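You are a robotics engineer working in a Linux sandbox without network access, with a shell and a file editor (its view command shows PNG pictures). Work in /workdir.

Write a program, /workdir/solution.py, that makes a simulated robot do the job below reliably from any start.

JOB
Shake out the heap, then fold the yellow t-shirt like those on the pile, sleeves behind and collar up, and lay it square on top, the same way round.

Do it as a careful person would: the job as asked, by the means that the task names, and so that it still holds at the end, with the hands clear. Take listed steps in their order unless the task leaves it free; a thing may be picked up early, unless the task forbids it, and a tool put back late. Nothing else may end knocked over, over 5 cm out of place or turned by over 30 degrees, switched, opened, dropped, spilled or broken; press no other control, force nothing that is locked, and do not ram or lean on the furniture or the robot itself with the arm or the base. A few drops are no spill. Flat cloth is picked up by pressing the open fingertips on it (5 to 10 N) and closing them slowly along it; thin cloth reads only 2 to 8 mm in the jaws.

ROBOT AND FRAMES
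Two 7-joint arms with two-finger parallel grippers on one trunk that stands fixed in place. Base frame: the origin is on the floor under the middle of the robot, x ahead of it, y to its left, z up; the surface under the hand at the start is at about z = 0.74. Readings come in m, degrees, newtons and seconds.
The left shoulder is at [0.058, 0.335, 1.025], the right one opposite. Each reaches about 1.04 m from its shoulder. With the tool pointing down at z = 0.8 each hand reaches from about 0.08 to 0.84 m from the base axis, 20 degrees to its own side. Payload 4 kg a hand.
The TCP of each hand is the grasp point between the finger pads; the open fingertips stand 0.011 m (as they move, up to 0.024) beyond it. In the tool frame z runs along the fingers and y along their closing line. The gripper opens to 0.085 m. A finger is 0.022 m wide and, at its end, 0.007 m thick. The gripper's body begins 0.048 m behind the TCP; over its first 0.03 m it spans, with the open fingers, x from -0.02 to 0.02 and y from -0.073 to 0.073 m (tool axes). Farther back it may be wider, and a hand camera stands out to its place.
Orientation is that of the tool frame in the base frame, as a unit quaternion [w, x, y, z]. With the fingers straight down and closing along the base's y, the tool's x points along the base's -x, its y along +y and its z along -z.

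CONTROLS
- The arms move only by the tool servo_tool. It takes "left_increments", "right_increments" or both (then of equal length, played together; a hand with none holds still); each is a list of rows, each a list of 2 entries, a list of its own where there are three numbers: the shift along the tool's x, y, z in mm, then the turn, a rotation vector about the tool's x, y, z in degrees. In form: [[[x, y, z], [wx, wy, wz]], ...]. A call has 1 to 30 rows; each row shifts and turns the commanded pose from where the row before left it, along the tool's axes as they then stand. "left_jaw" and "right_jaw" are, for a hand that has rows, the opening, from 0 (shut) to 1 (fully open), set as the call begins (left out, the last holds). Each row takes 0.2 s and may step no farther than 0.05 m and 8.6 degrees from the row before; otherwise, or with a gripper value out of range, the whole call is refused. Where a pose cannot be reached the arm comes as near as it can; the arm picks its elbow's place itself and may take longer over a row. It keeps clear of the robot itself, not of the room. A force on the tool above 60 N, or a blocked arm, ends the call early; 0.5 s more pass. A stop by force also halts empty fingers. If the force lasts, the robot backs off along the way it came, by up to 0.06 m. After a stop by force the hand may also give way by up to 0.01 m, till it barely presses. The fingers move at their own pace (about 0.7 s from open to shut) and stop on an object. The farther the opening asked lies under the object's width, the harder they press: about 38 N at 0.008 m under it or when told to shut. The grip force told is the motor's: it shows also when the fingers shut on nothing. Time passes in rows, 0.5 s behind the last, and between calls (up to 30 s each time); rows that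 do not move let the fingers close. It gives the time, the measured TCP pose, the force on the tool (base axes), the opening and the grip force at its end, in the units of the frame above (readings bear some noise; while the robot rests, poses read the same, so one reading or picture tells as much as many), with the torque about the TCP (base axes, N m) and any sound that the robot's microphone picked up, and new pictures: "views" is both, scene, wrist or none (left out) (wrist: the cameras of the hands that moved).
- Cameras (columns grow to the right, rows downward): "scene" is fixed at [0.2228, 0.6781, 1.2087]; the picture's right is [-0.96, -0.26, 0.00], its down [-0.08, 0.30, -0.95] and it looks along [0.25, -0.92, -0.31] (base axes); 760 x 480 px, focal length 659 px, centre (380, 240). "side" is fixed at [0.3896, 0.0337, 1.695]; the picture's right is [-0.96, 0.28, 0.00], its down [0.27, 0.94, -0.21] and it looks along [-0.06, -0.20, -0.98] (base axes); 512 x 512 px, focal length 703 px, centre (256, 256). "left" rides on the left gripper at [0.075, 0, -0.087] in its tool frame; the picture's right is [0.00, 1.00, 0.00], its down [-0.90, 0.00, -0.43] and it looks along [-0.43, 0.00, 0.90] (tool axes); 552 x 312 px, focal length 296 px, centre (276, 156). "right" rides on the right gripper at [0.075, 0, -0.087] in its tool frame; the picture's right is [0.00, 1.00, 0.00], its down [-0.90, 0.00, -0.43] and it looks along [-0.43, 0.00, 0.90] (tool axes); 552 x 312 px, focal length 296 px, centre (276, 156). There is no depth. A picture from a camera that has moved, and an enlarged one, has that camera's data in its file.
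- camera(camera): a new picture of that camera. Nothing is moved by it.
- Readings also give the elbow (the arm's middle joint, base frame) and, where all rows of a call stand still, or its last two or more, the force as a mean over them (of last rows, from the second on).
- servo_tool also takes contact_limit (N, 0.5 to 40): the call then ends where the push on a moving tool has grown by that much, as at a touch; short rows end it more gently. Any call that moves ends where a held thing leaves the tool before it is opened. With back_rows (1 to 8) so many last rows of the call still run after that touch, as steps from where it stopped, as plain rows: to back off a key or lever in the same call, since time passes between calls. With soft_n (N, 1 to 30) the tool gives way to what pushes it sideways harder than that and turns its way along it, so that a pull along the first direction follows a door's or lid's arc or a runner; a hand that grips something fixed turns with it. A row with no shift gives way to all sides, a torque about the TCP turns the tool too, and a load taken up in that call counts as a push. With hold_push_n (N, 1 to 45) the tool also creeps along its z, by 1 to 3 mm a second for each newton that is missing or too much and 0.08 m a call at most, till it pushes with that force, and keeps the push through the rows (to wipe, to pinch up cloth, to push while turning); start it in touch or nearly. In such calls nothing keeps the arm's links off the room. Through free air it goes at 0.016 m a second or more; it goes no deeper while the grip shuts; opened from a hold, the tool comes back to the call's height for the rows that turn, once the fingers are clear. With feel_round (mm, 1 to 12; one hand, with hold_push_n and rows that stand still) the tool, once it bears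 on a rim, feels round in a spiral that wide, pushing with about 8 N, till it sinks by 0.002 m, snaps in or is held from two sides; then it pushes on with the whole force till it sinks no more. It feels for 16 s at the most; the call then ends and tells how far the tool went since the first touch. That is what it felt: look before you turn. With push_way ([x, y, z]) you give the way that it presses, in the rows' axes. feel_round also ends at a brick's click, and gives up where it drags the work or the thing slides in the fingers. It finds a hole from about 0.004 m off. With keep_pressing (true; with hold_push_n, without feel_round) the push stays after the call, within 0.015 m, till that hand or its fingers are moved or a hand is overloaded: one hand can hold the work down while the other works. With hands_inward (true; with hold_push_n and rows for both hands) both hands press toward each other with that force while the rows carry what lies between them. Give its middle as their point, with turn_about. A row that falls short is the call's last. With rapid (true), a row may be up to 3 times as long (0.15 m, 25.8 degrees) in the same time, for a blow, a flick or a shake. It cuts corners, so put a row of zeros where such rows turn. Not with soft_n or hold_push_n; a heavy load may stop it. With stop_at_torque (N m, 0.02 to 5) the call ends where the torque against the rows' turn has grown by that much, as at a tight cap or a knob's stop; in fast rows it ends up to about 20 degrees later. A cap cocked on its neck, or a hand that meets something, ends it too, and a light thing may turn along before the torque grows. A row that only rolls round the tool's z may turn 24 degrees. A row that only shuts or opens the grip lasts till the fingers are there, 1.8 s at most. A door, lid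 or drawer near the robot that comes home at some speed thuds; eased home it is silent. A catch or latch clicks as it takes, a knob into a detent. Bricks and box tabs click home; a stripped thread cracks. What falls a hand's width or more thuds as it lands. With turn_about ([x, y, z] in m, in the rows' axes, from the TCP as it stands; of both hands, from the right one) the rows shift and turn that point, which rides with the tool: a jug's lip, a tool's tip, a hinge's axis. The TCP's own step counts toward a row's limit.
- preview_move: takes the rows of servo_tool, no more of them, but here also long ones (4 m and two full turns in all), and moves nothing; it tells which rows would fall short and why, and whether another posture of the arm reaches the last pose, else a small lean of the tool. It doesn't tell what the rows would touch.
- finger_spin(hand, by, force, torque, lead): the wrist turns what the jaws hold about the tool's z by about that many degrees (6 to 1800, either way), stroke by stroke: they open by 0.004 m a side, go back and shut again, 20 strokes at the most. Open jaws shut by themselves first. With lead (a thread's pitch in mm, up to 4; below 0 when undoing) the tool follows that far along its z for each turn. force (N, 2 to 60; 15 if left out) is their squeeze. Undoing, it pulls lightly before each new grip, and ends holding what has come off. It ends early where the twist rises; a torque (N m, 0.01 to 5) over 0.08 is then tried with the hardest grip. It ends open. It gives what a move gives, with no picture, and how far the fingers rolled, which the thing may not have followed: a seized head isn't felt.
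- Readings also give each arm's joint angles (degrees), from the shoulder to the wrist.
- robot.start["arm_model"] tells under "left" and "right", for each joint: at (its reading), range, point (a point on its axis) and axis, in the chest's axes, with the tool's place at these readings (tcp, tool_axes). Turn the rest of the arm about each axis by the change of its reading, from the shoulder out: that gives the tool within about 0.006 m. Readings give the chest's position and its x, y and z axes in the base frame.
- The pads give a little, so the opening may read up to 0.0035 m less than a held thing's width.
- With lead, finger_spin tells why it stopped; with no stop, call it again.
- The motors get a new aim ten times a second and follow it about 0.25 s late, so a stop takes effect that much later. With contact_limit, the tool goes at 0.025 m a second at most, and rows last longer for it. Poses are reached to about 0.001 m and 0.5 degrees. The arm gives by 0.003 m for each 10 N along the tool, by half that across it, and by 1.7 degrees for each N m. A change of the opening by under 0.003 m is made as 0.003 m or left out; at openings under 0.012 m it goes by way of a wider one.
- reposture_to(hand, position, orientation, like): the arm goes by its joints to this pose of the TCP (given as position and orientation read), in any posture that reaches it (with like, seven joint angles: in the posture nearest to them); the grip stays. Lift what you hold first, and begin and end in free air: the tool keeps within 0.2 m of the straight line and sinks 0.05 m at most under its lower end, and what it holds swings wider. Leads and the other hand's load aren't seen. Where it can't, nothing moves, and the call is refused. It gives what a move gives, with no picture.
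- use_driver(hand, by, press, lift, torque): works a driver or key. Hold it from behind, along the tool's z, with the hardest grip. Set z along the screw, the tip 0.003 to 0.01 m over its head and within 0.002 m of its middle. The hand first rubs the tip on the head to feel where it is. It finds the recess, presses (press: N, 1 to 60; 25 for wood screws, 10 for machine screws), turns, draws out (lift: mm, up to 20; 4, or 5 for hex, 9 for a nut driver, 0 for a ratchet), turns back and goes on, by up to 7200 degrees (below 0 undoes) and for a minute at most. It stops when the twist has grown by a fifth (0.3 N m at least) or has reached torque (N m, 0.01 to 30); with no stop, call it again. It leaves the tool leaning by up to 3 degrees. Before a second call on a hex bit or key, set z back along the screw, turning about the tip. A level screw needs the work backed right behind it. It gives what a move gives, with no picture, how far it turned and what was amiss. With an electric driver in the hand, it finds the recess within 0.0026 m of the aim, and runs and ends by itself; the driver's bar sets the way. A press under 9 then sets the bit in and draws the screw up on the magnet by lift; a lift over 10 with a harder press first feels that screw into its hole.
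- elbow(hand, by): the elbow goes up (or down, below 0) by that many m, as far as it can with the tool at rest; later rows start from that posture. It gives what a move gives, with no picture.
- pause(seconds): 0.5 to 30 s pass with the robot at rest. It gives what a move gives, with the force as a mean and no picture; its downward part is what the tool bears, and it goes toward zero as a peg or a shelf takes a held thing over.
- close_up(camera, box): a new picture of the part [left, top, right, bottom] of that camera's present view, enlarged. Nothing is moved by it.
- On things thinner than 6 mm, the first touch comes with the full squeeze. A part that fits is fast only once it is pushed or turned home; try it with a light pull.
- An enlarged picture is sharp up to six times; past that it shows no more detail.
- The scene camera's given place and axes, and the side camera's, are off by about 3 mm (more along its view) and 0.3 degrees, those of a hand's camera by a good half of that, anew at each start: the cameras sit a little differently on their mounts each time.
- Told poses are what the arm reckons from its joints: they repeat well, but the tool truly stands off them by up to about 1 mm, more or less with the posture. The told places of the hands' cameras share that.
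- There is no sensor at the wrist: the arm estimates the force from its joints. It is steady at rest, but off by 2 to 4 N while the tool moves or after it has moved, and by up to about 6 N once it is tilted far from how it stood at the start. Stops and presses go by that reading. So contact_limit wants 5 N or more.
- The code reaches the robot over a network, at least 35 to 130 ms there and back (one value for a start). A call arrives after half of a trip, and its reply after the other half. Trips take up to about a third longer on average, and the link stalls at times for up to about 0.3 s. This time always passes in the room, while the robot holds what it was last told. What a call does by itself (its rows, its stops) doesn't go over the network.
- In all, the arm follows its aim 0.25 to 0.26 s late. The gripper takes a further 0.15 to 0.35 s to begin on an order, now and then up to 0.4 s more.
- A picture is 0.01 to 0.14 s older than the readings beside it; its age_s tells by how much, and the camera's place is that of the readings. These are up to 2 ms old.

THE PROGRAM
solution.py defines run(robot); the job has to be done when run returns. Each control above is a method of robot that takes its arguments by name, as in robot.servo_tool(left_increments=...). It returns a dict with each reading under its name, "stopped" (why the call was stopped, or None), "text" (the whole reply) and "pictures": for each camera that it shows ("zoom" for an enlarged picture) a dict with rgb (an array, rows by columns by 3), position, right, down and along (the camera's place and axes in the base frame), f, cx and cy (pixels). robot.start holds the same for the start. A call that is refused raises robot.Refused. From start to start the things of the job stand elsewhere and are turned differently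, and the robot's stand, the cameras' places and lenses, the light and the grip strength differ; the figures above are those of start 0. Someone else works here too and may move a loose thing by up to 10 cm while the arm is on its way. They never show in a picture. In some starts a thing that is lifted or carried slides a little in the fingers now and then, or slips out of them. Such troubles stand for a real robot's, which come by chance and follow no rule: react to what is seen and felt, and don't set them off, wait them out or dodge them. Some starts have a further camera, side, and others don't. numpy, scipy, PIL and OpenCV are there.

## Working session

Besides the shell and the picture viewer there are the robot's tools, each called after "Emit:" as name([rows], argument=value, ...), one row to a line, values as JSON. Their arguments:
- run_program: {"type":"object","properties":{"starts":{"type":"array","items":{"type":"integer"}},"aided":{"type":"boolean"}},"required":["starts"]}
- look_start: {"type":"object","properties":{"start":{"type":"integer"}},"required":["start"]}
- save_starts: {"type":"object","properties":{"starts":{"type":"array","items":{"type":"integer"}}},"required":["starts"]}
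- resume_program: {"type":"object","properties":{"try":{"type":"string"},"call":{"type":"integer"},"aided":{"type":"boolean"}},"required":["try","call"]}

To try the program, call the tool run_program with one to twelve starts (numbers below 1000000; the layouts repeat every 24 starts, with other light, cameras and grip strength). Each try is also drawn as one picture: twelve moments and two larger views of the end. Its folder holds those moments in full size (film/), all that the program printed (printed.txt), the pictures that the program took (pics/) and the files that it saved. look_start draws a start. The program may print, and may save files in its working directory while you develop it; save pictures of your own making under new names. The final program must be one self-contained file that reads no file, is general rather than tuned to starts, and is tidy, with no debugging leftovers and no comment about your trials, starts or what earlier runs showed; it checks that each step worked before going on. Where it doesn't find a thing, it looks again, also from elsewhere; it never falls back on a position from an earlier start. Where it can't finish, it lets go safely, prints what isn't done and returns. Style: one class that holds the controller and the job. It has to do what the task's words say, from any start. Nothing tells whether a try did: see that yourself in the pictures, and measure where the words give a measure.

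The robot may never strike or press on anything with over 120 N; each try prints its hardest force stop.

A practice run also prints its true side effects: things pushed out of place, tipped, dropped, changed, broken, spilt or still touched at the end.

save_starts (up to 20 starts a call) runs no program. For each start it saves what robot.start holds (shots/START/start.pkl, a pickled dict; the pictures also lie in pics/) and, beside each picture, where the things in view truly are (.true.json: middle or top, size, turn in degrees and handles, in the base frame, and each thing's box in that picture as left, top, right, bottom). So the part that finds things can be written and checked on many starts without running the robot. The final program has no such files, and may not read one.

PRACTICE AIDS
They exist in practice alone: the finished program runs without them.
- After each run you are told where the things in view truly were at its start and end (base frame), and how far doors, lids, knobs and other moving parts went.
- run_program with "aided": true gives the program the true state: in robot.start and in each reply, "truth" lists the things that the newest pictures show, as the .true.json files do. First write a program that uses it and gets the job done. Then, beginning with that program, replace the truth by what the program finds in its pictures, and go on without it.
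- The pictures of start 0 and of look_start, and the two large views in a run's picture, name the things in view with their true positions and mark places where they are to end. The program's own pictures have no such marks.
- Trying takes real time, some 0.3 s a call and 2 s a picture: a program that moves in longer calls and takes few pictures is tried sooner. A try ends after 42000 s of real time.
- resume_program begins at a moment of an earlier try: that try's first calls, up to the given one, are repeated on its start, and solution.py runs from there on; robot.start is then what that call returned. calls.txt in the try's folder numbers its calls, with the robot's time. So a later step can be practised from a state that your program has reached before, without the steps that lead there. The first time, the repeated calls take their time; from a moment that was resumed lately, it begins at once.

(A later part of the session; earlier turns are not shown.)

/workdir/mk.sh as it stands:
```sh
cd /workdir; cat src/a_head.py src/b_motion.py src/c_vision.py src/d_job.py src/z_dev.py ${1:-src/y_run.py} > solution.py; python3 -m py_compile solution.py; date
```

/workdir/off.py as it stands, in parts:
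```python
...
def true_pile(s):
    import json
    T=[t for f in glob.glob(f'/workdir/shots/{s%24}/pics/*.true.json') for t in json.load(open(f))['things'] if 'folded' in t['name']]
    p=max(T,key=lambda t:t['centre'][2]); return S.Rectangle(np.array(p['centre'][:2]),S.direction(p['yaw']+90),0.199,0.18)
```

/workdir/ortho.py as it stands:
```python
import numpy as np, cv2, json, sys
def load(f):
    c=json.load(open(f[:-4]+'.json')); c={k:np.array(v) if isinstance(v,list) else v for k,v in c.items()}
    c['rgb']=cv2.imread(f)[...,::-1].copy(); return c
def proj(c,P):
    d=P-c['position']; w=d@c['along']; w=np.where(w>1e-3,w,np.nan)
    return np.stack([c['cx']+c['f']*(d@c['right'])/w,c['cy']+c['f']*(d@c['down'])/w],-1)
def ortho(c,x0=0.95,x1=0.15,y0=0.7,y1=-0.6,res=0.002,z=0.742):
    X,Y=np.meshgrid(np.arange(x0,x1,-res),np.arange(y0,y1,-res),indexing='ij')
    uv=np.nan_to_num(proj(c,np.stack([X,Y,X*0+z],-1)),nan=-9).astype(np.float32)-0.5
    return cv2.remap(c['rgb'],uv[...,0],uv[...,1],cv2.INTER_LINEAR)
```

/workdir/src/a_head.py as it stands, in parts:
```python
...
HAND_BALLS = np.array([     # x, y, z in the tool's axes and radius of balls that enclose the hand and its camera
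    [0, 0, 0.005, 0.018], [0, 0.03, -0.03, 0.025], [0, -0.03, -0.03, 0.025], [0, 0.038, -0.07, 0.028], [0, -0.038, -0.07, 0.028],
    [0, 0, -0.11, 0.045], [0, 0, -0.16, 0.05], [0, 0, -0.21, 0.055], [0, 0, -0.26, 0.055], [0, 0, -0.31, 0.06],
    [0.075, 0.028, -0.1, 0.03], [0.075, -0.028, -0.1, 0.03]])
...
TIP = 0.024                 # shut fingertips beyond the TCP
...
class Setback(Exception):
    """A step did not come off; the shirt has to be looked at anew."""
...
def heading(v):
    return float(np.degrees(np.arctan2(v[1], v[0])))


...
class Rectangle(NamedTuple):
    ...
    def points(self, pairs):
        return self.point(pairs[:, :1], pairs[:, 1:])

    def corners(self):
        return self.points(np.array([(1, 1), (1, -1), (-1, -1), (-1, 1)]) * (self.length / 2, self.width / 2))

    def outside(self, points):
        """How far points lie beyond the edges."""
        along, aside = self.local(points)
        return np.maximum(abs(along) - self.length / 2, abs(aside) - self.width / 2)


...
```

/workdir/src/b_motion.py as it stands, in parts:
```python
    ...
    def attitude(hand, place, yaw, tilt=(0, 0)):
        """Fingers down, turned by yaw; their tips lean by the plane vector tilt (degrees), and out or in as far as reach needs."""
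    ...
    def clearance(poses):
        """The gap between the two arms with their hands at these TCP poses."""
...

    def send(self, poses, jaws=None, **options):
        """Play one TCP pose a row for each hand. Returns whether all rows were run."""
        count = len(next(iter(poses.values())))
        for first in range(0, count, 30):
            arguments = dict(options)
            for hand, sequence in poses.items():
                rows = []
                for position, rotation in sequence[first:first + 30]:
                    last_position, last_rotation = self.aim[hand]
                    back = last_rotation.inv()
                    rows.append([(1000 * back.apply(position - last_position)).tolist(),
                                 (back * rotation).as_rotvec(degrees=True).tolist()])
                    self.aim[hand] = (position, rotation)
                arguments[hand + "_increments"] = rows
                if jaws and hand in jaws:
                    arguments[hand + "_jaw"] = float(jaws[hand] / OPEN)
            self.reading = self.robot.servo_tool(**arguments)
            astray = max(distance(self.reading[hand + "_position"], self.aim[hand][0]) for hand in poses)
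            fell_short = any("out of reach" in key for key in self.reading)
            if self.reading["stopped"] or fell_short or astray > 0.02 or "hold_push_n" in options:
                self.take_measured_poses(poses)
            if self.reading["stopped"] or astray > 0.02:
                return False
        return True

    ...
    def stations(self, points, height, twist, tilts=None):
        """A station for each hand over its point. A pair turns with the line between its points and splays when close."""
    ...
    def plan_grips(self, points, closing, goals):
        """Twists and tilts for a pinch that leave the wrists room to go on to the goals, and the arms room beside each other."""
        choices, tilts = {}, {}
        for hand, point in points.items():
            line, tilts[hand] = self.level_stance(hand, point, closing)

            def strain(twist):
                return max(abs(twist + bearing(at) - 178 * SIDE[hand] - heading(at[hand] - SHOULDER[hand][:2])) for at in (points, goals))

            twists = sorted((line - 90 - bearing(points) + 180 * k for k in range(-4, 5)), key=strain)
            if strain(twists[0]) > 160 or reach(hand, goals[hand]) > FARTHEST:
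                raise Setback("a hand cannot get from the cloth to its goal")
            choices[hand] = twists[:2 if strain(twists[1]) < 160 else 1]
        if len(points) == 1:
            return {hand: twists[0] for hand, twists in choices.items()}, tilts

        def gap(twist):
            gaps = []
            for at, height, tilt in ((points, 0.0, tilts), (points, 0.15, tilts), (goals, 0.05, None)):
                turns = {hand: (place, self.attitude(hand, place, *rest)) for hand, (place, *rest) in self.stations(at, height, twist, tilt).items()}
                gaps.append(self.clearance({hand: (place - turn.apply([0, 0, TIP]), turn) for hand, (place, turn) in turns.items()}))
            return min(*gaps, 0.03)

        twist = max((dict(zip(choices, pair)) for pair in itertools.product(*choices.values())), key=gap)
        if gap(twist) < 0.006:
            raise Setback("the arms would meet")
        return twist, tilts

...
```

```bash
cd /workdir && cat src/d_job.py
```

```text
    # ------------------------------------------------------------------ shaking out

    def choose_places(self):
        """Choose the sideways middle of the free room, and the handiest place in it to lay the shirt for folding."""
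        pile = self.pile.corners()[:, 1]
        rooms = (pile.max() + 0.275, self.left_end - 0.26), (self.right_end + 0.26, pile.min() - 0.275)
        low, high = max(rooms, key=lambda room: room[1] - room[0])
        self.work_y = float(np.clip(0.0, low, high)) if low < high else (low + high) / 2

        hem, neck, half = -SHIRT_LENGTH / 2, SHIRT_LENGTH / 2, SHIRT_WIDTH / 2
        flank = [*np.linspace((hem, half), (0.03, half), 5), (0.03, 0.19), (neck - 0.07, 0.2), (neck, 0.06), (neck + 0.02, 0.05)]
        rim = np.array([(along, side * aside) for along, aside in flank for side in (1, -1)])
        both, sides = np.array([[1, 1], [1, -1]]), np.array([[hem + 0.018, half - 0.013], [neck - ARMHOLE, half + 0.015]])
        moves = [       # weight, price of being out of reach, points, their goals and the way the fingers close, in the shirt's axes
            (0.3, 100, both * (hem, half - 0.015), both * (hem, half - 0.015), (0, 1)),
            *((1, 5, sides * side, sides * side * (1, 0.4), (0, 1)) for side in both),
            (1, 5, both * (neck - 0.02, 0.065), both * (hem + 0.02, 0.065), (1, 0)),
            (1, 5, both * (-0.02, 0.068), both * (-0.02, 0.068), (1, 0))]

        def cost(place):
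            points = place.points(rim)
            gaps = np.r_[points.min(0) - (self.near + 0.02, self.right_end + 0.02), (self.far - 0.08, self.left_end - 0.02) - points.max(0),
                         self.pile.outside(points).min() - 0.055]
            efforts = [weight * min(effort(dict(zip(hands, place.points(grips)))) for hands in (HANDS, HANDS[::-1])) for weight, _, grips, *_ in moves]
            return 1000 * np.maximum(-gaps, 0).sum() + sum(efforts)

        def handicap(place):
            return sum(price for _, price, grips, goals, closing in moves
                       if not self.share_out(place.points(grips), place.point(*closing) - place.middle, place.points(goals)))

        middles = [np.array([self.near + x, self.work_y + y]) for x in np.arange(0.225, 0.29, 0.01) for y in np.arange(-0.1, 0.11, 0.02)]
        places = [min((Rectangle(middle, direction(turn), SHIRT_LENGTH, SHIRT_WIDTH) for middle in middles), key=cost) for turn in range(135, 226, 5)]
        self.flat_place = min(places, key=lambda place: cost(place) + handicap(place))

    @staticmethod
    def pair(middle, turn, span):
        """Two points for the hands, their line turned so far from lying crosswise."""
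        return {hand: middle + SIDE[hand] * span / 2 * direction(90 + turn) for hand in HANDS}

    def swing(self, points, middle, turn, heights):
        """A course that carries two points to another middle and turn without changing their span."""
        start, first, span = (points[LEFT] + points[RIGHT]) / 2, bearing(points), distance(*points.values())
        return [(self.pair(start + (middle - start) * share, first + (turn - first) * share, span), np.interp(share, (0, 1), heights))
                for share in np.linspace(0, 1, 2 + int(abs(turn - first) / 25))]

    def spread(self, view, corners, closing, goals, start, hang):
        """Lift the shirt by two corners, draw it taut, shake it and trail it out from start until the corners lie at their goals.

        Returns whether the arms could take it on.
        """
        plan = self.share_out(corners, closing, goals)
        if not plan:
            return False
        points = self.pinch(plan[0], closing, plan[1], SPREAD_BITE, MAP[view["shirt"]].mean(0))
        turn, end = bearing(plan[1]), np.mean(goals, axis=0)
        way, shaking, high = unit(end - start), np.array([min(self.near + 0.28, 0.6), self.work_y]), hang + 0.13
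        self.lead(self.swing(points, shaking, turn, (0.17, high)), 0.07)
        span = self.stretch(max(distance(*goals), distance(*corners)))
        self.lead([(self.pair(shaking, turn, span), high)])
        self.shake()
        self.lead([(self.pair(start, turn, span), hang + 0.03), (self.pair(end - 0.09 * way, turn, span), 0.07)], 0.06)
        self.lead([(self.pair(end - 0.03 * way, turn, span), 0.025), (self.pair(end, turn, span), 0.01)], 0.03)
        self.let_go()
        return True

    @staticmethod
    def shows_front(view):
        return area(view["blue"]) > 0.0025

    def spread_by_hem(self, view, shirt):
        """Take the hem's corners and lay the shirt on its front: in the place for folding, or crosswise if that is too far a turn.

        Returns the place, or None.
        """
        near_hem = view["shirt"] & (shirt.local(MAP)[0] < 0.05 - shirt.length / 2)
        corners = [tip(near_hem, unit(side * across(shirt.up) - shirt.up), 0.006) + shirt.up * 0.008 - side * across(shirt.up) * 0.012
                   for side in ((-1, 1) if self.shows_front(view) else (1, -1))]
        crosswise = [self.flat_place._replace(middle=np.array([self.near + 0.25, self.work_y]), up=direction(turn)) for turn in (100, -100)]
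        for place in [self.flat_place] + sorted(crosswise, key=lambda place: -place.up @ self.flat_place.up):
            goals = [place.point(-place.length / 2, side * (place.width - 0.035) / 2) for side in (1, -1)]
            if self.spread(view, corners, corners[0] - corners[1], goals, place.point(place.length / 2 + 0.04, 0), place.length - 0.01):
                return place
        return None

    def free_corners(self, view):
        """The corners of the outline that the fingers can get at, each as (point to pinch, outward direction, sharpness)."""
        return [(point - 0.017 * way, way, sharpness) for point, way, sharpness in self.find_corners(view["shirt"])
                if self.pile.outside(point) > 0.035 and self.near + 0.005 < point[0] < self.far - 0.06]

    def spread_by_corners(self, view, shirt, held):
        """Take the sleeves, or else the two corners that lie farthest apart, but not those held last. Returns where they are laid, or None."""
        pairs = sorted(itertools.combinations(self.free_corners(view), 2),
                       key=lambda pair: -distance(pair[0][0] + 0.017 * pair[0][1], pair[1][0] + 0.017 * pair[1][1]) - pair[0][2] - pair[1][2])
        pairs = [(first[0], second[0]) for first, second in pairs[:6]]
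        if shirt:
            upper = view["shirt"] & (shirt.local(MAP)[0] > 0)
            pairs.insert(0, [tip(upper, unit(side * across(shirt.up) + 0.3 * shirt.up), 0.03) for side in (1, -1)])
        goals = list(self.pair(np.array([self.near + 0.065, self.work_y]), 0, SLEEVE_SPAN + 0.02).values())
        start = np.array([min(self.far - 0.08, 0.86), self.work_y])
        for pair in pairs:
            first, second = sorted(pair, key=lambda point: -point[1])
            if distance(first, second) < 0.12 or held and all(min(distance(point, other) for other in held) < 0.06 for point in pair):
                continue
            if any(self.spread(view, corners, across(first - second), goals, start, 0.3) for corners in ((first, second), (second, first))):
                return goals
        return None

    def toss(self, view):
        """Lift the shirt by one of its outermost corners, shake it and trail it out toward the other side."""
        middle = MAP[view["shirt"]].mean(0)
        corners = sorted(self.free_corners(view), key=lambda corner: -distance(corner[0], middle))[:3] or [(middle, direction(0), 0)]
        point, way, _ = corners[self.chance.integers(len(corners))]
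        side = -1.0 if point[1] > middle[1] else 1.0
        start, end = (np.array([self.near + 0.22, self.work_y + side * y]) for y in (-0.2, 0.22))
        plan = self.share_out([point], way, [end])
        if not plan:
            raise Setback("the shirt is out of reach")
        (hand, point), = self.pinch(plan[0], way, plan[1], SPREAD_BITE, middle).items()
        self.lead([({hand: point}, 0.2), ({hand: (start + end) / 2}, 0.56)], 0.07)
        self.shake()
        self.lead([({hand: start}, 0.5), ({hand: end - [0, 0.04 * side]}, 0.08)], 0.06)
        self.lead([({hand: end}, 0.012)])
        self.let_go()

    def lies_ready(self, view, shirt):
        """Whether the shirt lies on its front in the place for folding, with body and shoulders spread out to their full size."""
        if self.shows_front(view) or shirt.up @ self.flat_place.up < 0.95 or distance(shirt.middle, self.flat_place.middle) > 0.06:
            return False
        along, aside = shirt.local(outline(view["shirt"]))
        below_top = shirt.length / 2 - along
        flanks = aside[(along > 0.025 - shirt.length / 2) & (below_top > 0.2)]
        neck, shoulders = aside[below_top < 0.014], aside[abs(below_top - 0.06) < 0.004]
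        return (abs(shirt.length - SHIRT_LENGTH) < 0.022 and abs(abs(flanks) - shirt.width / 2).max() < 0.02
                and abs(neck.min() + neck.max()) < 0.04 and np.ptp(neck) < 0.17 and min(shoulders.max(), -shoulders.min()) > 0.115)

    def shake_out(self):
        """Shake the shirt and spread it until it lies ready for folding."""
        held, laid, repeats = None, None, 0
        while True:
            view = self.look()
            shirt = self.find_hem(view, laid)
            if shirt and self.lies_ready(view, shirt):
                return view, shirt
            if not self.spreads_left:
                raise GiveUp("the shirt could not be shaken out flat")
            self.spreads_left -= 1
            laid = None
            try:
                place = shirt and repeats < 2 and self.spread_by_hem(view, shirt)
                if place:
                    held, laid, repeats = None, place.up, repeats + (place is self.flat_place)
                    continue
                held, repeats = self.spread_by_corners(view, shirt, held), 0
                if held:
                    laid = direction(180)
                else:
                    self.toss(view)
            except Setback as setback:
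                print("Shaking out anew:", setback)
                self.put_down()

    # ------------------------------------------------------------------ folding

    def turn_over(self, choices, crease, way, bite, height=0.004, landing=0.012):
        """Pinch the cloth and lay it over a crease, given by its middle and the way across it.

        Of the choices, each a list of one or two points, the first that the arms can take on is pinched.
        """
        def goal(point):
            beyond = (crease - point) @ way
            return point + way * max(2 * beyond - bite / 2, beyond + bite / 2)

        plan = next(filter(None, (self.share_out(points, way, [goal(point) for point in points]) for points in choices)), None)
        if not plan:
            raise Setback("the fold is out of reach")
        starts = self.pinch(plan[0], way, plan[1], bite, crease + 0.2 * way, height)
        middle = np.mean(list(starts.values()), axis=0)
        ends = {hand: goal(point) + 0.002 * unit(point - middle) for hand, point in starts.items()}
        radius = {hand: distance(starts[hand], ends[hand]) / 2 for hand in starts}
        self.lead([({hand: starts[hand] + (ends[hand] - starts[hand]) * (1 - np.cos(angle)) / 2 for hand in starts},
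                    {hand: height + (landing - height) * angle / np.pi + 0.95 * radius[hand] * np.sin(angle) for hand in starts})
                   for angle in np.linspace(0, np.pi, 7 + int(max(radius.values()) / 0.025))[1:]])
        self.let_go(0.012 * way)

    def fold_side(self, view, shirt, side):
        """Fold one side with its sleeve onto the back, then whatever still sticks out beyond the crease."""
        crease, out = self.pile.width / 2 + SIDE_ALLOWANCE, side * across(shirt.up)
        along, aside = shirt.local(MAP[view["shirt"]])
        armhole, corner = (shirt.point(at, side * min((side * aside[abs(along - at) < 0.005]).max() - SIDE_BITE / 2, shirt.width / 2 + 0.017))
                           for at in (shirt.length / 2 - ARMHOLE, 0.018 - shirt.length / 2))
        choices = [[armhole, corner], [armhole]]
        for _ in range(4):
            try:
                self.turn_over(choices, shirt.point(0, side * crease), -out, SIDE_BITE)
            except Setback as setback:
                print("Looking at the side anew:", setback)
                self.let_go()
            before, view = view, self.look()
            shirt = self.follow(shirt, before["shirt"], view["shirt"], lambda along, aside: side * aside < 0.06)
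            out = side * across(shirt.up)
            if ((MAP[view["shirt"]] - shirt.middle) @ out).max() < crease + 0.012:
                return view, shirt
            choices = [[tip(view["shirt"], out, 0.006) - out * (SIDE_BITE / 2 - 0.002)]]
        raise Setback("a side does not stay folded")

    def fold_in_half(self, view, shirt):
        """Lay the shoulders over onto the hem, so that the front with the collar comes on top."""
        strip = fit_rectangle(view["shirt"], shirt.up)
        if abs(strip.width - self.pile.width) > 0.03 or abs(strip.length - shirt.length) > 0.03:
            raise Setback("the sides are not folded to the pile's width")
        along, aside = strip.local(MAP[view["shirt"]])
        out = strip.width / 2 - 0.022
        left, middle, right = (strip.point(along[abs(aside - at) < 0.008].max() - HALF_BITE / 2 - 0.002, at) for at in (out, 0, -out))
        self.turn_over([[left, right], [middle]], strip.point(strip.length * (0.5 - UPPER_SHARE), 0), -strip.up, HALF_BITE, 0.008, 0.02)
        return -strip.up

    # ------------------------------------------------------------------ stacking

    def find_packet(self, up):
        """The folded shirt on the table, measured from its crease; up is roughly the way to its collar."""
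        view = self.look()
        packet = fit_rectangle(view["shirt"], up)
        if (area(view["blue"]) < 0.002 or packet.up @ up < 0.95 or abs(packet.length - self.pile.length) > 0.04
                or abs(packet.width - self.pile.width) > 0.035 or packet.outside(outline(view["shirt"])).max() > 0.03):
            raise Setback("the shirt is not folded like those on the pile")
        along, aside = packet.local(outline(view["shirt"]))
        edge = (abs(aside) < packet.width / 2 - 0.015) & (along < 0)
        slant, offset = np.polyfit(aside[edge], along[edge], 1)
        band = aside[abs(along - offset - 0.028) < 0.012]
        up, side = unit(packet.up - slant * across(packet.up)), (band.max() + band.min()) / 2
        length = np.clip(packet.length, self.pile.length - 0.005, self.pile.length + 0.03)
        return Rectangle(packet.point(offset + slant * side, side) + up * length / 2, up, length, np.ptp(band))

    def carry(self, packet, floor, target, level):
        """Lift the folded shirt by its crease and lay it on a target, collar first; floor and level are the heights under the two."""
        end = (CREASE_BITE - packet.length) / 2
        start = end + packet.length + 0.015
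        for asides in ((packet.width / 2 - 0.018, 0.018 - packet.width / 2), (0.0,)):
            plan = self.share_out([packet.point(end, aside) for aside in asides], packet.up, [target.point(start, aside) for aside in asides])
            if plan:
                break
        else:
            raise Setback("the pile is out of reach")
        points = self.pinch(plan[0], packet.up, plan[1], CREASE_BITE, packet.middle, floor + 0.008)

        def over_target(along):
            return {hand: target.point(packet.local(point)[0] - end + along, packet.local(point)[1]) for hand, point in points.items()}

        high = packet.length + max(floor, level) + 0.035
        self.lead([(points, high)])
        if len(points) == 2:
            self.lead(self.swing(points, np.mean(list(over_target(start).values()), axis=0), bearing(over_target(start)), (high, high)))
        else:
            self.twist = {hand: twist + heading(target.up) - heading(packet.up) for hand, twist in self.twist.items()}
            self.lead([(over_target(start), high)])
        self.lead([(over_target(start), level + packet.length), (over_target(end + 0.035), level + 0.05), (over_target(end), level + 0.018)], 0.025)
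        self.let_go(opening=0.024)

    def lies_square(self):
        """Whether the shirt on top of the pile shows its print like the one below, with nothing hanging over."""
        picture = self.picture_over(self.pile.middle)
        try:
            sun, up, waves = self.find_print(picture, self.pile_top + 0.025)
        except Setback:
            return False
        pile_sun, pile_up, pile_waves = self.pile_print
        cloth = blobs(morph(self.classify(picture, self.pile_top + 0.01)["yellow"], cv2.MORPH_OPEN, 0.002), 0)[0]
        return (abs((sun - pile_sun) @ self.pile.up) < 0.025 and abs((sun - pile_sun) @ across(self.pile.up)) < 0.018
                and up @ pile_up > np.cos(np.radians(12)) and waves > 0.7 * pile_waves and self.pile.outside(MAP[cloth]).max() < 0.02)

    def stack(self, up, last_attempt):
        """Lay the folded shirt on the pile; if it does not lie square, bring it back to the table and try again."""
        for last in (False, last_attempt):
            self.look_at_pile()
            packet, height = self.find_packet(up), self.pile_top - TABLE_Z
            self.carry(packet, 0.0, self.pile, height)
            if self.lies_square():
                return
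            if last:
                raise GiveUp("the shirt lies on the pile, but not neatly")
            print("The shirt does not lie square on the pile; taking it off again.")
            table, up = self.pile._replace(middle=np.array([self.near + 0.22, self.work_y])), self.pile.up
            self.carry(packet._replace(middle=self.pile.middle, up=self.pile.up), height, table, 0.0)
        raise Setback("the shirt does not come to lie square on the pile")

    # ------------------------------------------------------------------ the job

    def work(self, attempts=3):
        for attempt in range(1, attempts + 1):
            try:
                self.survey()
                view, shirt = self.shake_out()
                for side in (1, -1):
                    view, shirt = self.fold_side(view, shirt, side)
                self.stack(self.fold_in_half(view, shirt), attempt == attempts)
                return
            except (Setback, ValueError, self.robot.Refused) as setback:
                print("Beginning anew:", setback)
                self.put_down()
        raise GiveUp("the shirt is not folded and not on the pile")
```

```bash
cd /workdir && cat src/z_dev.py src/y_run.py src/y_final.py gen.py mm.py; cat mk_run.sh; cat mk_mock.py
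```

```text
import time, builtins
class Dev(Folder):
    V = {}
    def __init__(self, robot):
        self.t0 = time.time(); self.k = 0; self.truths = {}; self.view = None
        self.logf = open("log.txt", "w")
        self.reading = robot.start
        outer = self
        globals()["print"] = lambda *a: outer.log("PRINT", *a)
        class Spy:
            start = robot.start; Refused = robot.Refused; n = 0
            def __getattr__(s, name):
                def call(**kw):
                    r = getattr(robot, name)(**kw); s.n += 1
                    for t in r.get("truth") or []: outer.truths[t["name"]] = t
                    odd = {k: str(v)[:60] for k, v in r.items() if not k.startswith(("left_", "right_", "chest", "left joints", "right joints", "stopped in")) and k not in ("text", "clock", "pictures", "truth") and v is not None and "times" not in k}
                    if "clock" in r:
                        f = lambda v, n=3: " ".join(f"{x:.{n}f}" for x in v)
                        outer.log(f"#{s.n} {name} rows={len(kw.get('left_increments') or kw.get('right_increments') or [])}", {k: v for k, v in kw.items() if "incr" not in k and "jaw" not in k and k not in ("position", "orientation", "like")}, *[f"| {h[0]} {f(r[h+'_position'],4)} F {f(r[h+'_contact_force'],1)} w {r[h+'_width']*1000:.1f}" for h in HANDS if h + "_increments" in kw], ("ODD " + str(odd)) if odd else "", clock=r["clock"])
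                    return r
                return call
        super().__init__(Spy())
    def log(self, *a, clock=None):
        builtins.print(f"[{time.time()-self.t0:5.0f} {clock or self.reading.get('clock', 0):5.1f}]", *a, file=self.logf, flush=True)
    def note(self, *a):
        self.log("NOTE", *[f"R({x.middle.round(3)} {heading(x.up):.1f} L{x.length:.3f} W{x.width:.3f})" if isinstance(x, Rectangle) else np.round(x, 3) if isinstance(x, (np.ndarray, float)) else x for x in a])
    def choose_places(self):
        super().choose_places()
        if "flat_turn" in self.V: self.flat_place = self.flat_place._replace(up=direction(self.V["flat_turn"]))
        self.note(self.near, self.far, self.right_end, self.left_end, self.pile, self.pile_top, self.work_y, self.flat_place)
    def look_at_pile(self):
        super().look_at_pile(); self.note("pile", self.pile, "call", self.robot.n)
    def look(self):
        self.view = super().look(); self.show("look"); return self.view
    def find_hem(self, view, laid):
        shirt = super().find_hem(view, laid); self.note("hem", shirt)
        if self.V.pop("toss_first", 0):
            self.toss(view); view.update(self.look()); return self.find_hem(view, None)
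        return shirt
    def shake_out(self):
        r = super().shake_out(); self.note("flat", r[1], "call", self.robot.n); return r
    def fold_side(self, *a):
        r = super().fold_side(*a); self.note("side", r[1], "strip", fit_rectangle(r[0]["shirt"], r[1].up), "call", self.robot.n); return r
    def find_packet(self, up):
        try: p = super().find_packet(up)
        finally: self.note("packet fit", fit_rectangle(self.view["shirt"], up), area(self.view["blue"]))
        self.note("packet", p); return p
    def stretch(self, *a):
        s = super().stretch(*a); self.note("span", s); return s
    def share_out(self, points, closing, goals):
        import sys
        if len(points) == 2 and sys._getframe(1).f_code.co_name in self.V.get("one_hand", ()): return None
        return super().share_out(points, closing, goals)
    def plan_grips(self, points, closing, goals):
        try: return super().plan_grips(points, closing, goals)
        except Setback as e:
            if self.flat_place: self.log("NOPLAN", e, {h[0]: (points[h].round(2).tolist(), goals[h].round(2).tolist()) for h in points})
            raise
    def pinch(self, points, closing, *a, **k):
        st = {h: self.level_stance(h, p, closing) for h, p in points.items()}
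        self.log("PINCH", {h[0]: (points[h].round(3).tolist(), round(float(l - heading(closing))), round(float(np.linalg.norm(t)))) for h, (l, t) in st.items()})
        self.show("look", points.values(), again=True)
        r = super().pinch(points, closing, *a, **k)
        self.note("held", [self.reading[h + "_width"] for h in r], "RETRY" * any(distance(r[h], points[h]) > 1e-4 for h in r))
        return r
    def show(self, name, points=(), again=False):
        self.k += not again; view = self.view
        img = cv2.resize(view["image"][..., ::-1], None, fx=2, fy=2, interpolation=cv2.INTER_CUBIC)
        px = lambda p: tuple((cell_of(p[:2])[::-1] * 2 + 0.5).round().astype(int).tolist())
        cs, _ = cv2.findContours(view["shirt"].astype(np.uint8), cv2.RETR_LIST, cv2.CHAIN_APPROX_NONE)
        cv2.drawContours(img, [c * 2 for c in cs], -1, (255, 0, 255), 1)
        for p in points: cv2.circle(img, px(p), 6, (0, 0, 255), 2)
        t = self.truths.get("yellow t-shirt")
        if t:
            for p, s in zip(t["own_corners"] + [t["neck"]], "HhSsN"): cv2.putText(img, s, px(np.array(p) + [-0.006, 0.006, 0]), 0, 0.6, (255, 255, 0), 2)
            if not again: self.log("TRUTH", self.k, {k: v for k, v in t.items() if k not in ("name", "corners")})
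        c = (cell_of(MAP[view["shirt"]].min(0) / 2 + MAP[view["shirt"]].max(0) / 2)[::-1] * 2).tolist()
        cv2.imwrite(f"s{self.k:02d}.png", cv2.getRectSubPix(img, (540, 540), tuple(c)))
    def lies_square(self):
        ok = super().lies_square()
        picture = self.reading["pictures"][LEFT if self.pile.middle[1] > 0.1 else RIGHT]
        try:
            sun, up, waves = self.find_print(picture, self.pile_top + 0.025)
            cloth = blobs(morph(self.classify(picture, self.pile_top + 0.01)["yellow"], cv2.MORPH_OPEN, 0.002), 0)[0]
            self.note("square", ok, "sun", np.array(self.pile.local(sun)) - self.pile.local(self.pile_print[0]), "turn", heading(up) - heading(self.pile_print[1]), "waves", waves / self.pile_print[2], "over", self.pile.outside(MAP[cloth]).max())
        except Setback: self.note("square: no print")
        self.log("TRUTH end", self.truths.get("yellow t-shirt"))
        pic = self.enlarge(LEFT if self.pile.middle[1] > 0.1 else RIGHT, picture, self.pile._replace(length=0.26, width=0.26).corners(), self.pile_top)
        a, b = np.meshgrid(np.arange(.15, -.15, -.3 / 540), np.arange(.15, -.15, -.3 / 540), indexing="ij")
        o = np.dstack([self.pile.point(a[..., None], b[..., None]), np.full(a.shape, self.pile_top + 0.015)]) - pic["position"]; d = o @ pic["along"]
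        im = cv2.remap(pic["rgb"][..., ::-1].copy(), (pic["cx"] + pic["f"] * (o @ pic["right"]) / d - .5).astype("f"), (pic["cy"] + pic["f"] * (o @ pic["down"]) / d - .5).astype("f"), cv2.INTER_CUBIC)
        cv2.rectangle(im, (108, 90), (432, 450), (0, 255, 0), 1)
        self.k += 1; cv2.imwrite(f"s{self.k:02d}_end.png", im)
        if self.V.pop("reject_once", 0): return False
        return ok

def dev_run(robot, V):
    d = Dev(robot); d.V = dict(V); d.note("variant", V)
    globals().update({k: v for k, v in V.items() if k.isupper()})
    try:
        d.work(V.get("attempts", 3))
    except Exception:
        import traceback
        d.log(traceback.format_exc()); builtins.print(traceback.format_exc()[-80:])

def run(robot):
    dev_run(robot, {})


def run(robot):
    folder = Folder(robot)
    try:
        folder.work()
    except (GiveUp, robot.Refused) as reason:
        with contextlib.suppress(robot.Refused):
            folder.put_down()
        print("Not done:", reason)
import pickle
def gen(VS):
    st={s:pickle.load(open(f'shots/{s}/start.pkl','rb'))['left_position'] for s in VS}
    open('src/y_gen.py','w').write(f'''
STARTS = {st}
VARIANTS = {VS}

def run(robot):
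    dev_run(robot, VARIANTS[min(STARTS, key=lambda s: distance(STARTS[s], robot.start["left_position"]))])
''')
"""rows of debug pictures cropped round the cloth: mm.py PX pattern run..."""
import sys, glob, cv2, numpy as np, re
px=int(sys.argv[1]); pat=re.compile(sys.argv[2]); half=int(sys.argv[3]); cols=int(sys.argv[4]); rows=[]
def crop(f):
    i=cv2.imread(f); a=np.log(cv2.GaussianBlur(i,(0,0),2).astype(np.float32)+2); m=((a[...,1]-a[...,0])>0.55).astype(np.uint8)
    if '99_end' in f: c=(i.shape[1]/2,i.shape[0]/2); h=150
    else:
        m[:,-60:]=0; n,l,st,ce=cv2.connectedComponentsWithStats(m); k=1+np.argmax(st[1:,4]); c=(st[k,0]+st[k,2]/2,st[k,1]+st[k,3]/2); h=half
    o=cv2.resize(cv2.getRectSubPix(i,(2*h,2*h),c),(px,px),interpolation=cv2.INTER_AREA)
    o=np.clip(o*min(2.0,200/np.percentile(o[...,2],97)),0,255).astype(np.uint8)
    cv2.putText(o,f.split('start')[1].replace('/',' ')[:-4],(2,12),0,0.42,(255,255,255),1); return o
ims=[]
for r in sys.argv[5:]:
    row=[crop(f) for f in sorted(glob.glob(f'runs/{r}/[rs][0-9]*.png')) if pat.search(f.split('/')[-1])]
    if cols<=0: rows.append(row)
    else: ims+=row
if cols>0: rows=[ims[i:i+cols] for i in range(0,len(ims),cols)]
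n=max(map(len,rows)); cv2.imwrite('v/m.png',np.vstack([np.hstack(r+[np.zeros((px,px,3),np.uint8)]*(n-len(r))) for r in rows]))
timeout 570 python3 mk_mock.py "$@" 2>&1 | cut -c1-220 | awk '/^IK/{n++; if(n<2)print; next}{print $0, (n?"(IK x" n ")":""); n=0}'
import sys,os,pickle,numpy as np,cv2,json,glob
sys.path.insert(0,'/workdir'); os.chdir('/workdir')
from mock import *
import solution as S, off
def poly(R,P):
    m=np.zeros(S.MAP.shape[:2],np.uint8); cv2.fillPoly(m,[np.array([S.cell_of(R.point(*p))[::-1] for p in P]).round().astype(np.int32)],1)
    return dict(shirt=m>0,blue=m>9,image=np.dstack([m*200]*3))
def tee(R,sides=()):
    h=R.length/2
    full=[(-h,.143),(h-.155,.145),(h-.16,.185),(h-.095,.21),(h-.05,.145),(h,.05),(h-.01,0)]; st=[(-h,.087),(h-.02,.087),(h,.05),(h-.01,0)]
    return poly(R,(st if 1 in sides else full)+[(a,-b) for a,b in (st if -1 in sides else full)[::-1]])
GEO={5:(.36,-.782,.286),14:(.41,-.238,.824),4:(.362,-.48,.58),16:(.36,-.584,.482),21:(.214,-.532,.534),6:(.21,-.534,.538),13:(.212,-.586,.484),12:(.262,-.482,.58),8:(.312,-.456,.532),0:(.21,-.53,.53),1:(.21,-.53,.53),11:(.21,-.53,.53),15:(.21,-.48,.48),20:(.31,-.48,.48),17:(.26,-.48,.48),10:(.26,-.5,.5),9:(.31,-.6,.45),19:(.36,-.48,.48),22:(.36,-.53,.53)}
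for s in map(int,sys.argv[1:]):
    os.chdir('/workdir'); m=Mock([]); m.render=lambda h:{}; T=off.true_pile(s); near,right,left=GEO.get(s,(.31,-.53,.53))
    heap=[t for f in glob.glob(f'shots/{s}/pics/*.true.json') for t in json.load(open(f))['things'] if t['name']=='yellow t-shirt'][0]
    os.makedirs('/tmp/mock',exist_ok=True); os.chdir('/tmp/mock')
    d=S.Dev(m); d.V={}; n=[0]; low=[9,None]; wall=[-9]
    send=d.send
    def spy(poses,*a,**k):
        for h,seq in poses.items():
            for p,R in seq:
                b=p+R.apply(S.HAND_BALLS[1:,:3]); r=S.HAND_BALLS[1:,3]; g=np.maximum(b[:,2]-r-0.789,T.outside(b[:,:2])-r).min(); g=min(g,(b[:,2]-r-.74).min()+.01)
                if g<low[0]: low[:]=g,(n[0],h)
                wall[0]=max(wall[0],(b[:,0]+r).max()-near-.572)
        return send(poses,*a,**k)
    d.send=spy
    def survey():
        d.withdraw(); d.near,d.far,d.right_end,d.left_end,d.pile,d.pile_top=near,near+.572,right,left,T._replace(length=.186,width=.174),.789
        hand='left' if T.middle[1]>.1 else 'right'; d.picture_over(T.middle+[0,.16 if T.middle[1]<S.SHOULDER[hand][1] else -.16],hand); d.picture_over(T.middle); d.choose_places()
    d.survey=survey; d.measure_pile=lambda p:None; d.lies_square=lambda:bool(d.picture_over(T.middle)) or True
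    second=lambda:S.Rectangle(np.array([d.near+.17,d.work_y]),S.direction(177),.385,.285)
    def look():
        y=d.work_y; hand='left' if y>0 else 'right'; y=np.clip(y,S.SHOULDER[hand][1]-.22,S.SHOULDER[hand][1]+.22)
        d.picture_from(hand,(np.array([max(d.near+0.075,0.32),y,1.32]),180.0*S.SIDE[hand],(30,0))); n[0]+=1; p=d.flat_place
        v=[None,lambda:tee(second()),lambda:tee(second()),lambda:tee(p),lambda:tee(p,(1,)),lambda:tee(p,(1,-1)),lambda:tee(S.Rectangle(p.point(-.105,0),-p.up,.2,.17),(1,-1))][n[0]]()
        if n[0]==6: v['blue']=v['shirt']
        d.view=v; return v
    oc=np.array(heap['own_corners'])[:,:2]
    d.find_corners=lambda m:[(c+.01*S.unit(c-heap['centre'][:2]),S.unit(c-heap['centre'][:2]),.01) for c in oc[2:]]
    d.follow=lambda fr,*a:fr
    d.look=look; d.find_hem=lambda v,l=None: None if n[0]==1 else second() if n[0]==2 else d.flat_place
    try: d.work(1); res='ok'
    except Exception as e: import traceback; res=traceback.format_exc()[-160:]
    L=open('log.txt').read().splitlines()
    P=[eval(l.split('PINCH')[1]) for l in L if 'PINCH' in l]
    print(s,res,round(m.clock),round(S.heading(d.flat_place.up)),'gap',round(low[0],3),low[1],'wall',round(wall[0],3),' '.join('/'.join(f"{v[1]}:{v[2]}" for v in p.values()) for p in P),*[l[13:] for l in L if 'PRINT' in l],flush=True)
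```

```bash
cd /workdir && cp -r src src_v4 && python3 - <<'E'
import re
p='src/b_motion.py'; s=open(p).read()
old=s[s.index("        if len(points) == 1:\n            return {hand: twists[0]"):s.index("    def share_out")]
new='''
        def poses(at, height, twist, tilt):
            turns = {hand: (place, self.attitude(hand, place, *rest)) for hand, (place, *rest) in self.stations(at, height, twist, tilt).items()}
            return {hand: (place - turn.apply([0, 0, TIP]), turn) for hand, (place, turn) in turns.items()}

        def gap(twist):
            pinching = poses(points, 0.0, twist, tilts)
            gaps = [self.gap_to_pile(*pose) + 0.004 for hand, pose in pinching.items() if self.pile.outside(points[hand]) > 0]
            if len(points) == 2:
                gaps += map(self.clearance, (pinching, poses(points, 0.15, twist, tilts), poses(goals, 0.05, twist, None)))
            return min(gaps + [0.03])

        twist = max((dict(zip(choices, pair)) for pair in itertools.product(*choices.values())), key=gap)
        if gap(twist) < 0.006:
            raise Setback("the arms have no room")
        return twist, tilts

'''
s=s.replace(old,new)
s=s.replace('''    def send(self, poses''','''    def gap_to_pile(self, position, rotation):
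        """The gap between the pile and the body of a hand at this TCP pose."""
        middles, radii = position + rotation.apply(HAND_BALLS[1:, :3]), HAND_BALLS[1:, 3]
        return float((np.maximum(middles[:, 2] - self.pile_top, self.pile.outside(middles[:, :2])) - radii).min())

    def send(self, poses''')
open(p,'w').write(s)
E
sh mk.sh; sh mk_run.sh 14 5 4 16 0 1 7 17
```

```text
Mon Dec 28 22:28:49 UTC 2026
14 ok 120 165 gap 0.008 (2, 'right') wall -0.048 0:0/-60:45 30:45/0:6 0:0/30:36 0:0 0:15/0:0 0:0/0:33 
5 ok 118 145 gap 0.017 (1, 'right') wall -0.048 0:12/0:0 0:0/0:0 0:0/0:0 0:0/20:24 0:0/0:0 0:0 
4 ok 119 -140 gap 0.012 (1, 'right') wall -0.034 0:0/0:0 0:3/0:0 0:0/-10:24 0:0/0:0 0:0/0:0 0:0/10:12 
16 ok 118 -145 gap 0.01 (1, 'right') wall -0.046 0:0/0:0 0:0/0:0 0:0/-20:21 0:0/0:0 0:0/0:0 0:0/0:0 
0 ok 118 -135 gap 0.017 (5, 'right') wall 0.001 0:0/0:0 0:0/0:0 0:0/0:0 0:0/0:0 0:0/0:0 0:0/0:0 
1 ok 116 -135 gap 0.022 (5, 'right') wall 0.001 0:0/0:0 0:0/0:0 0:0/0:0 0:0/0:0 0:0/0:0 0:0/0:0 
7 ok 118 -140 gap 0.028 (5, 'right') wall -0.011 0:0/0:0 0:0/0:0 0:0/0:6 0:0/0:0 0:0/0:0 0:0/-20:12 
17 ok 117 -140 gap 0.009 (1, 'right') wall -0.004 0:0/0:0 0:0/0:0 0:0/0:0 0:0/0:0 0:0/0:0 0:0/0:0 
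```

View /workdir/start0/pics/000_scene.png

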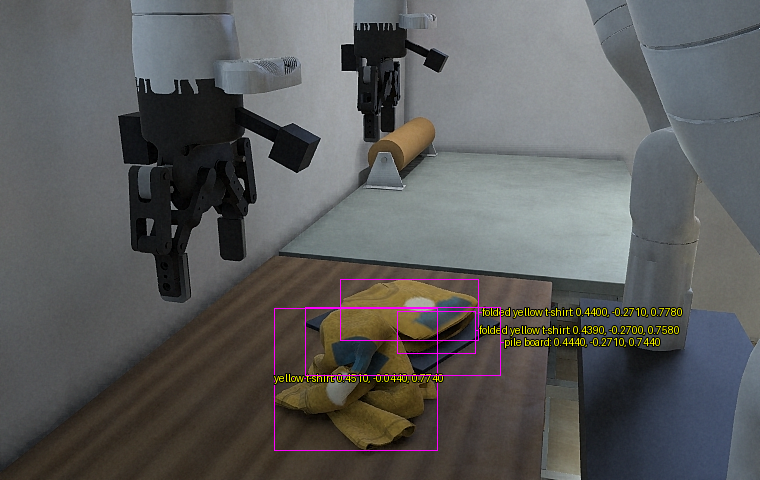

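```bash
cd /workdir && ls runs | tail -14 && ls runs/$(ls runs | tail -1) && cat off.py | head -30
```

```text
011_start3
011_start4
011_start6
011_start8
012_start12
012_start13
012_start16
012_start18
012_start2
012_start21
012_start3
012_start4
012_start6
012_start8
calls.txt
film
film.png
log.txt
pics
printed.txt
r01_look.png
r02_corners.png
r03_look.png
r04_hem.png
r05_look.png
r06_side.png
s01_look.png
s02_corners.png
s03_look.png
s04_hem.png
s05_look.png
s06_side.png
solution.py
"""offline: rebuild views of earlier runs"""
import pickle, glob, re, numpy as np, cv2, os
from ortho import load
import solution as S
def folder(run):
    l=[l for l in open(f'/workdir/runs/{run}/log.txt') if 'NOTE' in l and 'R([' in l][0].split('NOTE')[1]
    v=[float(x) for x in re.findall(r'-?\d+\.\d*',l)]
    f=S.Folder.__new__(S.Folder); f.near,f.far,f.right_end,f.left_end=v[:4]
    f.pile=S.Rectangle(np.array(v[4:6]),S.direction(v[6]),v[7],v[8]); f.pile_top=v[9]; f.work_y=v[10]
    x,y=S.MAP[...,0],S.MAP[...,1]; f.on_table=(x>f.near)&(x<f.far)&(y>f.right_end)&(y<f.left_end)
    return f
def looks(run):
    """(number, wide picture, [zooms])"""
    out=[]
    for p in sorted(glob.glob(f'/workdir/runs/{run}/pics/*.png')):
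        n=int(os.path.basename(p)[:3])
        if n<8 or 'scene' in p or 'side' in p: continue
        if 'zoom' in p:
            if out: out[-1][2].append(p)
        else: out.append((n,p,[]))
    return out
def fmt(x): return f"R({x.middle.round(3)} {S.heading(x.up):.1f} L{x.length:.3f} W{x.width:.3f})"
def true_pile(s):
    import json
    T=[t for f in glob.glob(f'/workdir/shots/{s%24}/pics/*.true.json') for t in json.load(open(f))['things'] if 'folded' in t['name']]
    p=max(T,key=lambda t:t['centre'][2]); return S.Rectangle(np.array(p['centre'][:2]),S.direction(p['yaw']+90),0.199,0.18)
```

```bash
cd /workdir && python3 - <<'E'
p='src/b_motion.py'; s=open(p).read()
old=s[s.index("    def gap_to_pile"):s.index("    def send(self, poses")]
new='''    def leeway(self, position, rotation):
        """The gap from the body of a hand at this TCP pose to the wall behind the table, and to the pile unless it works there."""
        middles, radii = position + rotation.apply(HAND_BALLS[1:, :3]), HAND_BALLS[1:, 3]
        gaps = self.far - middles[:, 0]
        if self.pile.outside(position[:2]) > 0.02:
            gaps = np.minimum(gaps, np.maximum(middles[:, 2] - self.pile_top, self.pile.outside(middles[:, :2])))
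        return float((gaps - radii).min())

'''
s=s.replace(old,new)
old=s[s.index("            pinching = poses(points"):s.index("            return min(gaps + [0.03])")]
new='''            moments = poses(points, 0.0, twist, tilts), poses(points, 0.15, twist, tilts), poses(goals, 0.05, twist, None)
            gaps = [self.leeway(*pose) + 0.004 for moment in moments for pose in moment.values()]
            gaps += [self.clearance(moment) for moment in moments if len(moment) == 2]
'''
s=s.replace(old,new)
open(p,'w').write(s)
p='mk_mock.py'; s=open(p).read()
s=s.replace("wall[0]=max(wall[0],(b[:,0]+r).max()-near-.572)","wall[:]=max(tuple(wall),((b[:,0]+r).max()-near-.572,n[0]))").replace("round(wall[0],3)","round(wall[0],3),wall[1]")
open(p,'w').write(s)
E
sh mk.sh; nproc; for g in "0 1 2 3 4 5" "6 7 8 9 10 11" "12 13 14 15 16 17" "18 19 20 21 22 23"; do sh mk_run.sh $g; done
```

```text
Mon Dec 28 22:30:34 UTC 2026
2
0 ok 119 -135 gap 0.017 (5, 'right') wall -0.013 2 0:0/0:0 0:0/0:0 0:0/0:0 0:0/0:0 0:0/0:0 0:0/0:0 
1 ok 118 -135 gap 0.022 (5, 'right') wall -0.009 2 0:0/0:0 0:0/0:0 0:0/0:0 0:0/0:0 0:0/0:0 0:0/0:0 
2 ok 117 -135 gap 0.021 (5, 'right') wall -0.016 3 0:0/0:0 0:0/0:0 0:0/-10:21 0:0/0:0 0:0/0:0 0:0/0:0 
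3 ok 119 -155 gap 0.021 (3, 'right') wall -0.029 3 0:0/0:0 0:0/0:0 0:0/0:12 0:0/0:0 0:0/0:0 0:0 
4 ok 118 -140 gap 0.012 (1, 'right') wall -0.034 3 0:0/0:0 0:3/0:0 0:0/-10:24 0:0/0:0 0:0/0:0 0:0/10:12 
5 ok 118 145 gap 0.017 (1, 'right') wall -0.048 4 0:12/0:0 0:0/0:0 0:0/0:0 0:0/20:24 0:0/0:0 0:0 
6 ok 118 -135 gap 0.014 (1, 'right') wall -0.008 2 0:0/0:0 0:0/0:0 0:0/0:0 0:0/0:0 0:0/0:0 0:0/0:0 
7 ok 119 -140 gap 0.028 (5, 'right') wall -0.048 1 0:0/0:0 0:0/0:0 0:0/0:6 0:0/0:0 0:0/0:0 0:0/-20:12 
8 ok 119 -140 gap 0.024 (1, 'right') wall -0.047 2 0:0/0:3 0:0/0:0 0:0/0:12 0:0/0:0 0:0/0:0 0:0/0:0 
9 ok 117 -140 gap 0.03 (5, 'right') wall -0.024 3 0:0/0:0 0:0/0:0 0:0/-10:21 0:0/0:0 0:0/0:0 0:0/0:0 
10 ok 118 -140 gap 0.028 (5, 'right') wall -0.027 6 0:0/0:0 0:0/0:0 0:0/0:0 0:0/0:0 0:0/0:0 0:0 
11 ok 118 -140 gap 0.021 (3, 'right') wall 0.009 6 0:0/0:0 0:0/0:0 0:0/0:0 0:0/0:0 0:0/0:0 0:0 
12 ok 119 -140 gap 0.02 (1, 'right') wall -0.032 2 0:0/0:0 0:0/0:0 0:0/0:0 0:0/0:0 0:0/0:0 0:0/0:0 
13 ok 119 -135 gap 0.023 (1, 'right') wall -0.011 6 0:0/0:0 0:0/0:0 0:0/0:0 0:0/0:0 0:0/0:0 0:0/0:0 
14 ok 120 165 gap 0.008 (2, 'right') wall -0.048 2 0:0/-60:45 30:45/0:6 0:0/30:36 0:0 0:15/0:0 0:0/0:33 
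15 ok 119 -135 gap 0.028 (5, 'right') wall -0.014 6 0:0/0:0 0:0/0:0 0:0/0:0 0:0/0:0 0:0/0:0 0:0 
16 ok 118 -145 gap 0.01 (1, 'right') wall -0.046 3 0:0/0:0 0:0/0:0 0:0/-20:21 0:0/0:0 0:0/0:0 0:0/0:0 
17 ok 119 -140 gap 0.009 (1, 'right') wall -0.04 1 0:0/0:0 0:0/0:0 0:0/0:0 0:0/0:0 0:0/0:0 0:0/0:0 
18 ok 119 -140 gap 0.014 (1, 'right') wall -0.047 2 0:0/0:0 0:0/0:0 0:0/0:12 0:0/0:0 0:0/0:0 0:0/0:0 
19 ok 118 -140 gap 0.027 (5, 'right') wall -0.028 3 0:0/-10:9 0:6/0:0 0:0/-10:18 0:0/0:0 0:0/0:0 0:0/30:18 
20 ok 119 -135 gap 0.017 (1, 'right') wall -0.048 1 0:0/0:0 0:0/0:0 0:0/0:9 0:0/0:0 0:0/0:0 0:0/10:12 
21 ok 118 -145 gap 0.029 (3, 'right') wall -0.003 2 0:0/0:0 0:0/0:0 0:0/0:0 0:0/0:0 0:0/0:0 0:0/0:0 
22 ok 118 -145 gap 0.025 (1, 'right') wall -0.041 3 0:0/0:0 0:0/0:0 0:0/-10:21 0:0/0:0 0:0/0:0 0:0/0:0 
23 ok 118 -140 gap 0.019 (1, 'right') wall -0.021 3 0:0/0:0 0:0/0:0 0:0/0:18 0:0/0:0 0:0/0:0 0:0/0:0 
```

```bash
cd /workdir && for s in 0 1 2 3 4 5 6 7 8 9 10 11 12 13 14 15 16 17 18 19 20 21 22 23; do r=$(ls -d runs/*_start$s 2>/dev/null | tail -1); echo -n "$s: "; python3 -c "
import off,solution as S
T=off.true_pile($s); print(T.middle.round(3), round(S.heading(T.up)), 'farmost', T.corners()[:,0].max().round(3), end=' ')"; [ -n "$r" ] && grep -h NOTE $r/log.txt | grep 'R(\[' | head -1 | cut -c20-60 || echo; done; python3 - <<'E'
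import json,glob
for f in glob.glob('/workdir/shots/11/pics/*scene*.true.json'):
    d=json.load(open(f)); print([k for k in d]); print([ (t['name']) for t in d['things']])
E
```

```text
0: [ 0.44  -0.271] -25 farmost 0.568 1: [ 0.409 -0.268] 22 farmost 0.535 
2: [ 0.489 -0.303] 12 farmost 0.605 0.312 0.884 -0.534 0.534 R([ 0.489 -0.302
3: [ 0.631 -0.268] -21 farmost 0.756 0.312 0.884 -0.534 0.534 R([ 0.629 -0.268
4: [ 0.566 -0.266] -5 farmost 0.673 0.362 0.934 -0.48 0.582 R([ 0.562 -0.267]
5: [ 0.624 -0.517] 13 farmost 0.741 0.36 0.936 -0.782 0.286 R([ 0.626 -0.518]
6: [ 0.457 -0.295] -7 farmost 0.567 0.21 0.788 -0.534 0.538 R([ 0.451 -0.297]
7: [ 0.592 -0.201] -15 farmost 0.711 
8: [ 0.582 -0.26 ] -10 farmost 0.696 0.312 0.884 -0.456 0.532 R([ 0.58  -0.258
9: [ 0.648 -0.341] 20 farmost 0.772 10: [ 0.629 -0.23 ] 10 farmost 0.743 11: [ 0.588 -0.276] -33 farmost 0.72 12: [ 0.538 -0.252] -1 farmost 0.639 0.264 0.836 -0.482 0.58 R([ 0.54  -0.252]
13: [ 0.558 -0.279] 11 farmost 0.673 0.214 0.788 -0.586 0.484 R([ 0.558 -0.281
14: [0.659 0.026] -24 farmost 0.787 0.41 0.966 -0.238 0.824 R([0.651 0.029] -
15: [ 0.585 -0.197] 15 farmost 0.704 16: [ 0.557 -0.315] -9 farmost 0.669 0.36 0.936 -0.584 0.482 R([ 0.558 -0.316]
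17: [ 0.492 -0.182] -9 farmost 0.604 
18: [ 0.567 -0.262] -1 farmost 0.668 0.312 0.884 -0.532 0.536 R([ 0.564 -0.261
19: [ 0.636 -0.222] -13 farmost 0.753 20: [ 0.472 -0.19 ] 1 farmost 0.573 21: [ 0.512 -0.292] 31 farmost 0.644 0.214 0.786 -0.532 0.534 R([ 0.514 -0.289
22: [ 0.661 -0.295] -3 farmost 0.765 23: [ 0.574 -0.309] 1 farmost 0.675 ['time_s', 'things']
['yellow t-shirt', 'folded yellow t-shirt', 'folded yellow t-shirt', 'pile board']grep: runs/007_start9/log.txt: No such file or directory
grep: runs/007_start10/log.txt: No such file or directory
grep: runs/007_start15/log.txt: No such file or directory
grep: runs/007_start19/log.txt: No such file or directory
```

```bash
cd /workdir && grep -h -m1 "R(\[" runs/007_start{9,10,11,15,19,20,22,23}/printed.txt | cut -c1-90; ls runs | grep -E "start(9|10|11|15|19|20|22|23)$" | tr '\n' ' '; sh mk_run.sh 3; grep -E "NOPLAN|PINCH" /tmp/mock/log.txt | tail -5
```

```text
007_start10 007_start11 007_start15 007_start19 007_start20 007_start22 007_start23 007_start9 008_start20 008_start23 009_start11 009_start22 3 ok 119 -155 gap 0.021 (3, 'right') wall -0.029 3 0:0/0:0 0:0/0:0 0:0/0:12 0:0/0:0 0:0/0:0 0:0 
[    6  53.0] PINCH {'r': ([0.52, -0.086], 0, 0), 'l': ([0.758, 0.057], 0, 12)}
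[    7  66.4] PINCH {'r': ([0.385, 0.203], 0, 0), 'l': ([0.648, 0.293], 0, 0)}
[    8  79.8] PINCH {'r': ([0.417, -0.03], 0, 0), 'l': ([0.362, 0.088], 0, 0)}
[   10  99.6] NOPLAN the arms have no room {'l': ([0.53, 0.17], [0.78, -0.25]), 'r': ([0.59, 0.05], [0.73, -0.38])}
[   10  99.6] PINCH {'r': ([0.562, 0.109], 0, 0)}
```

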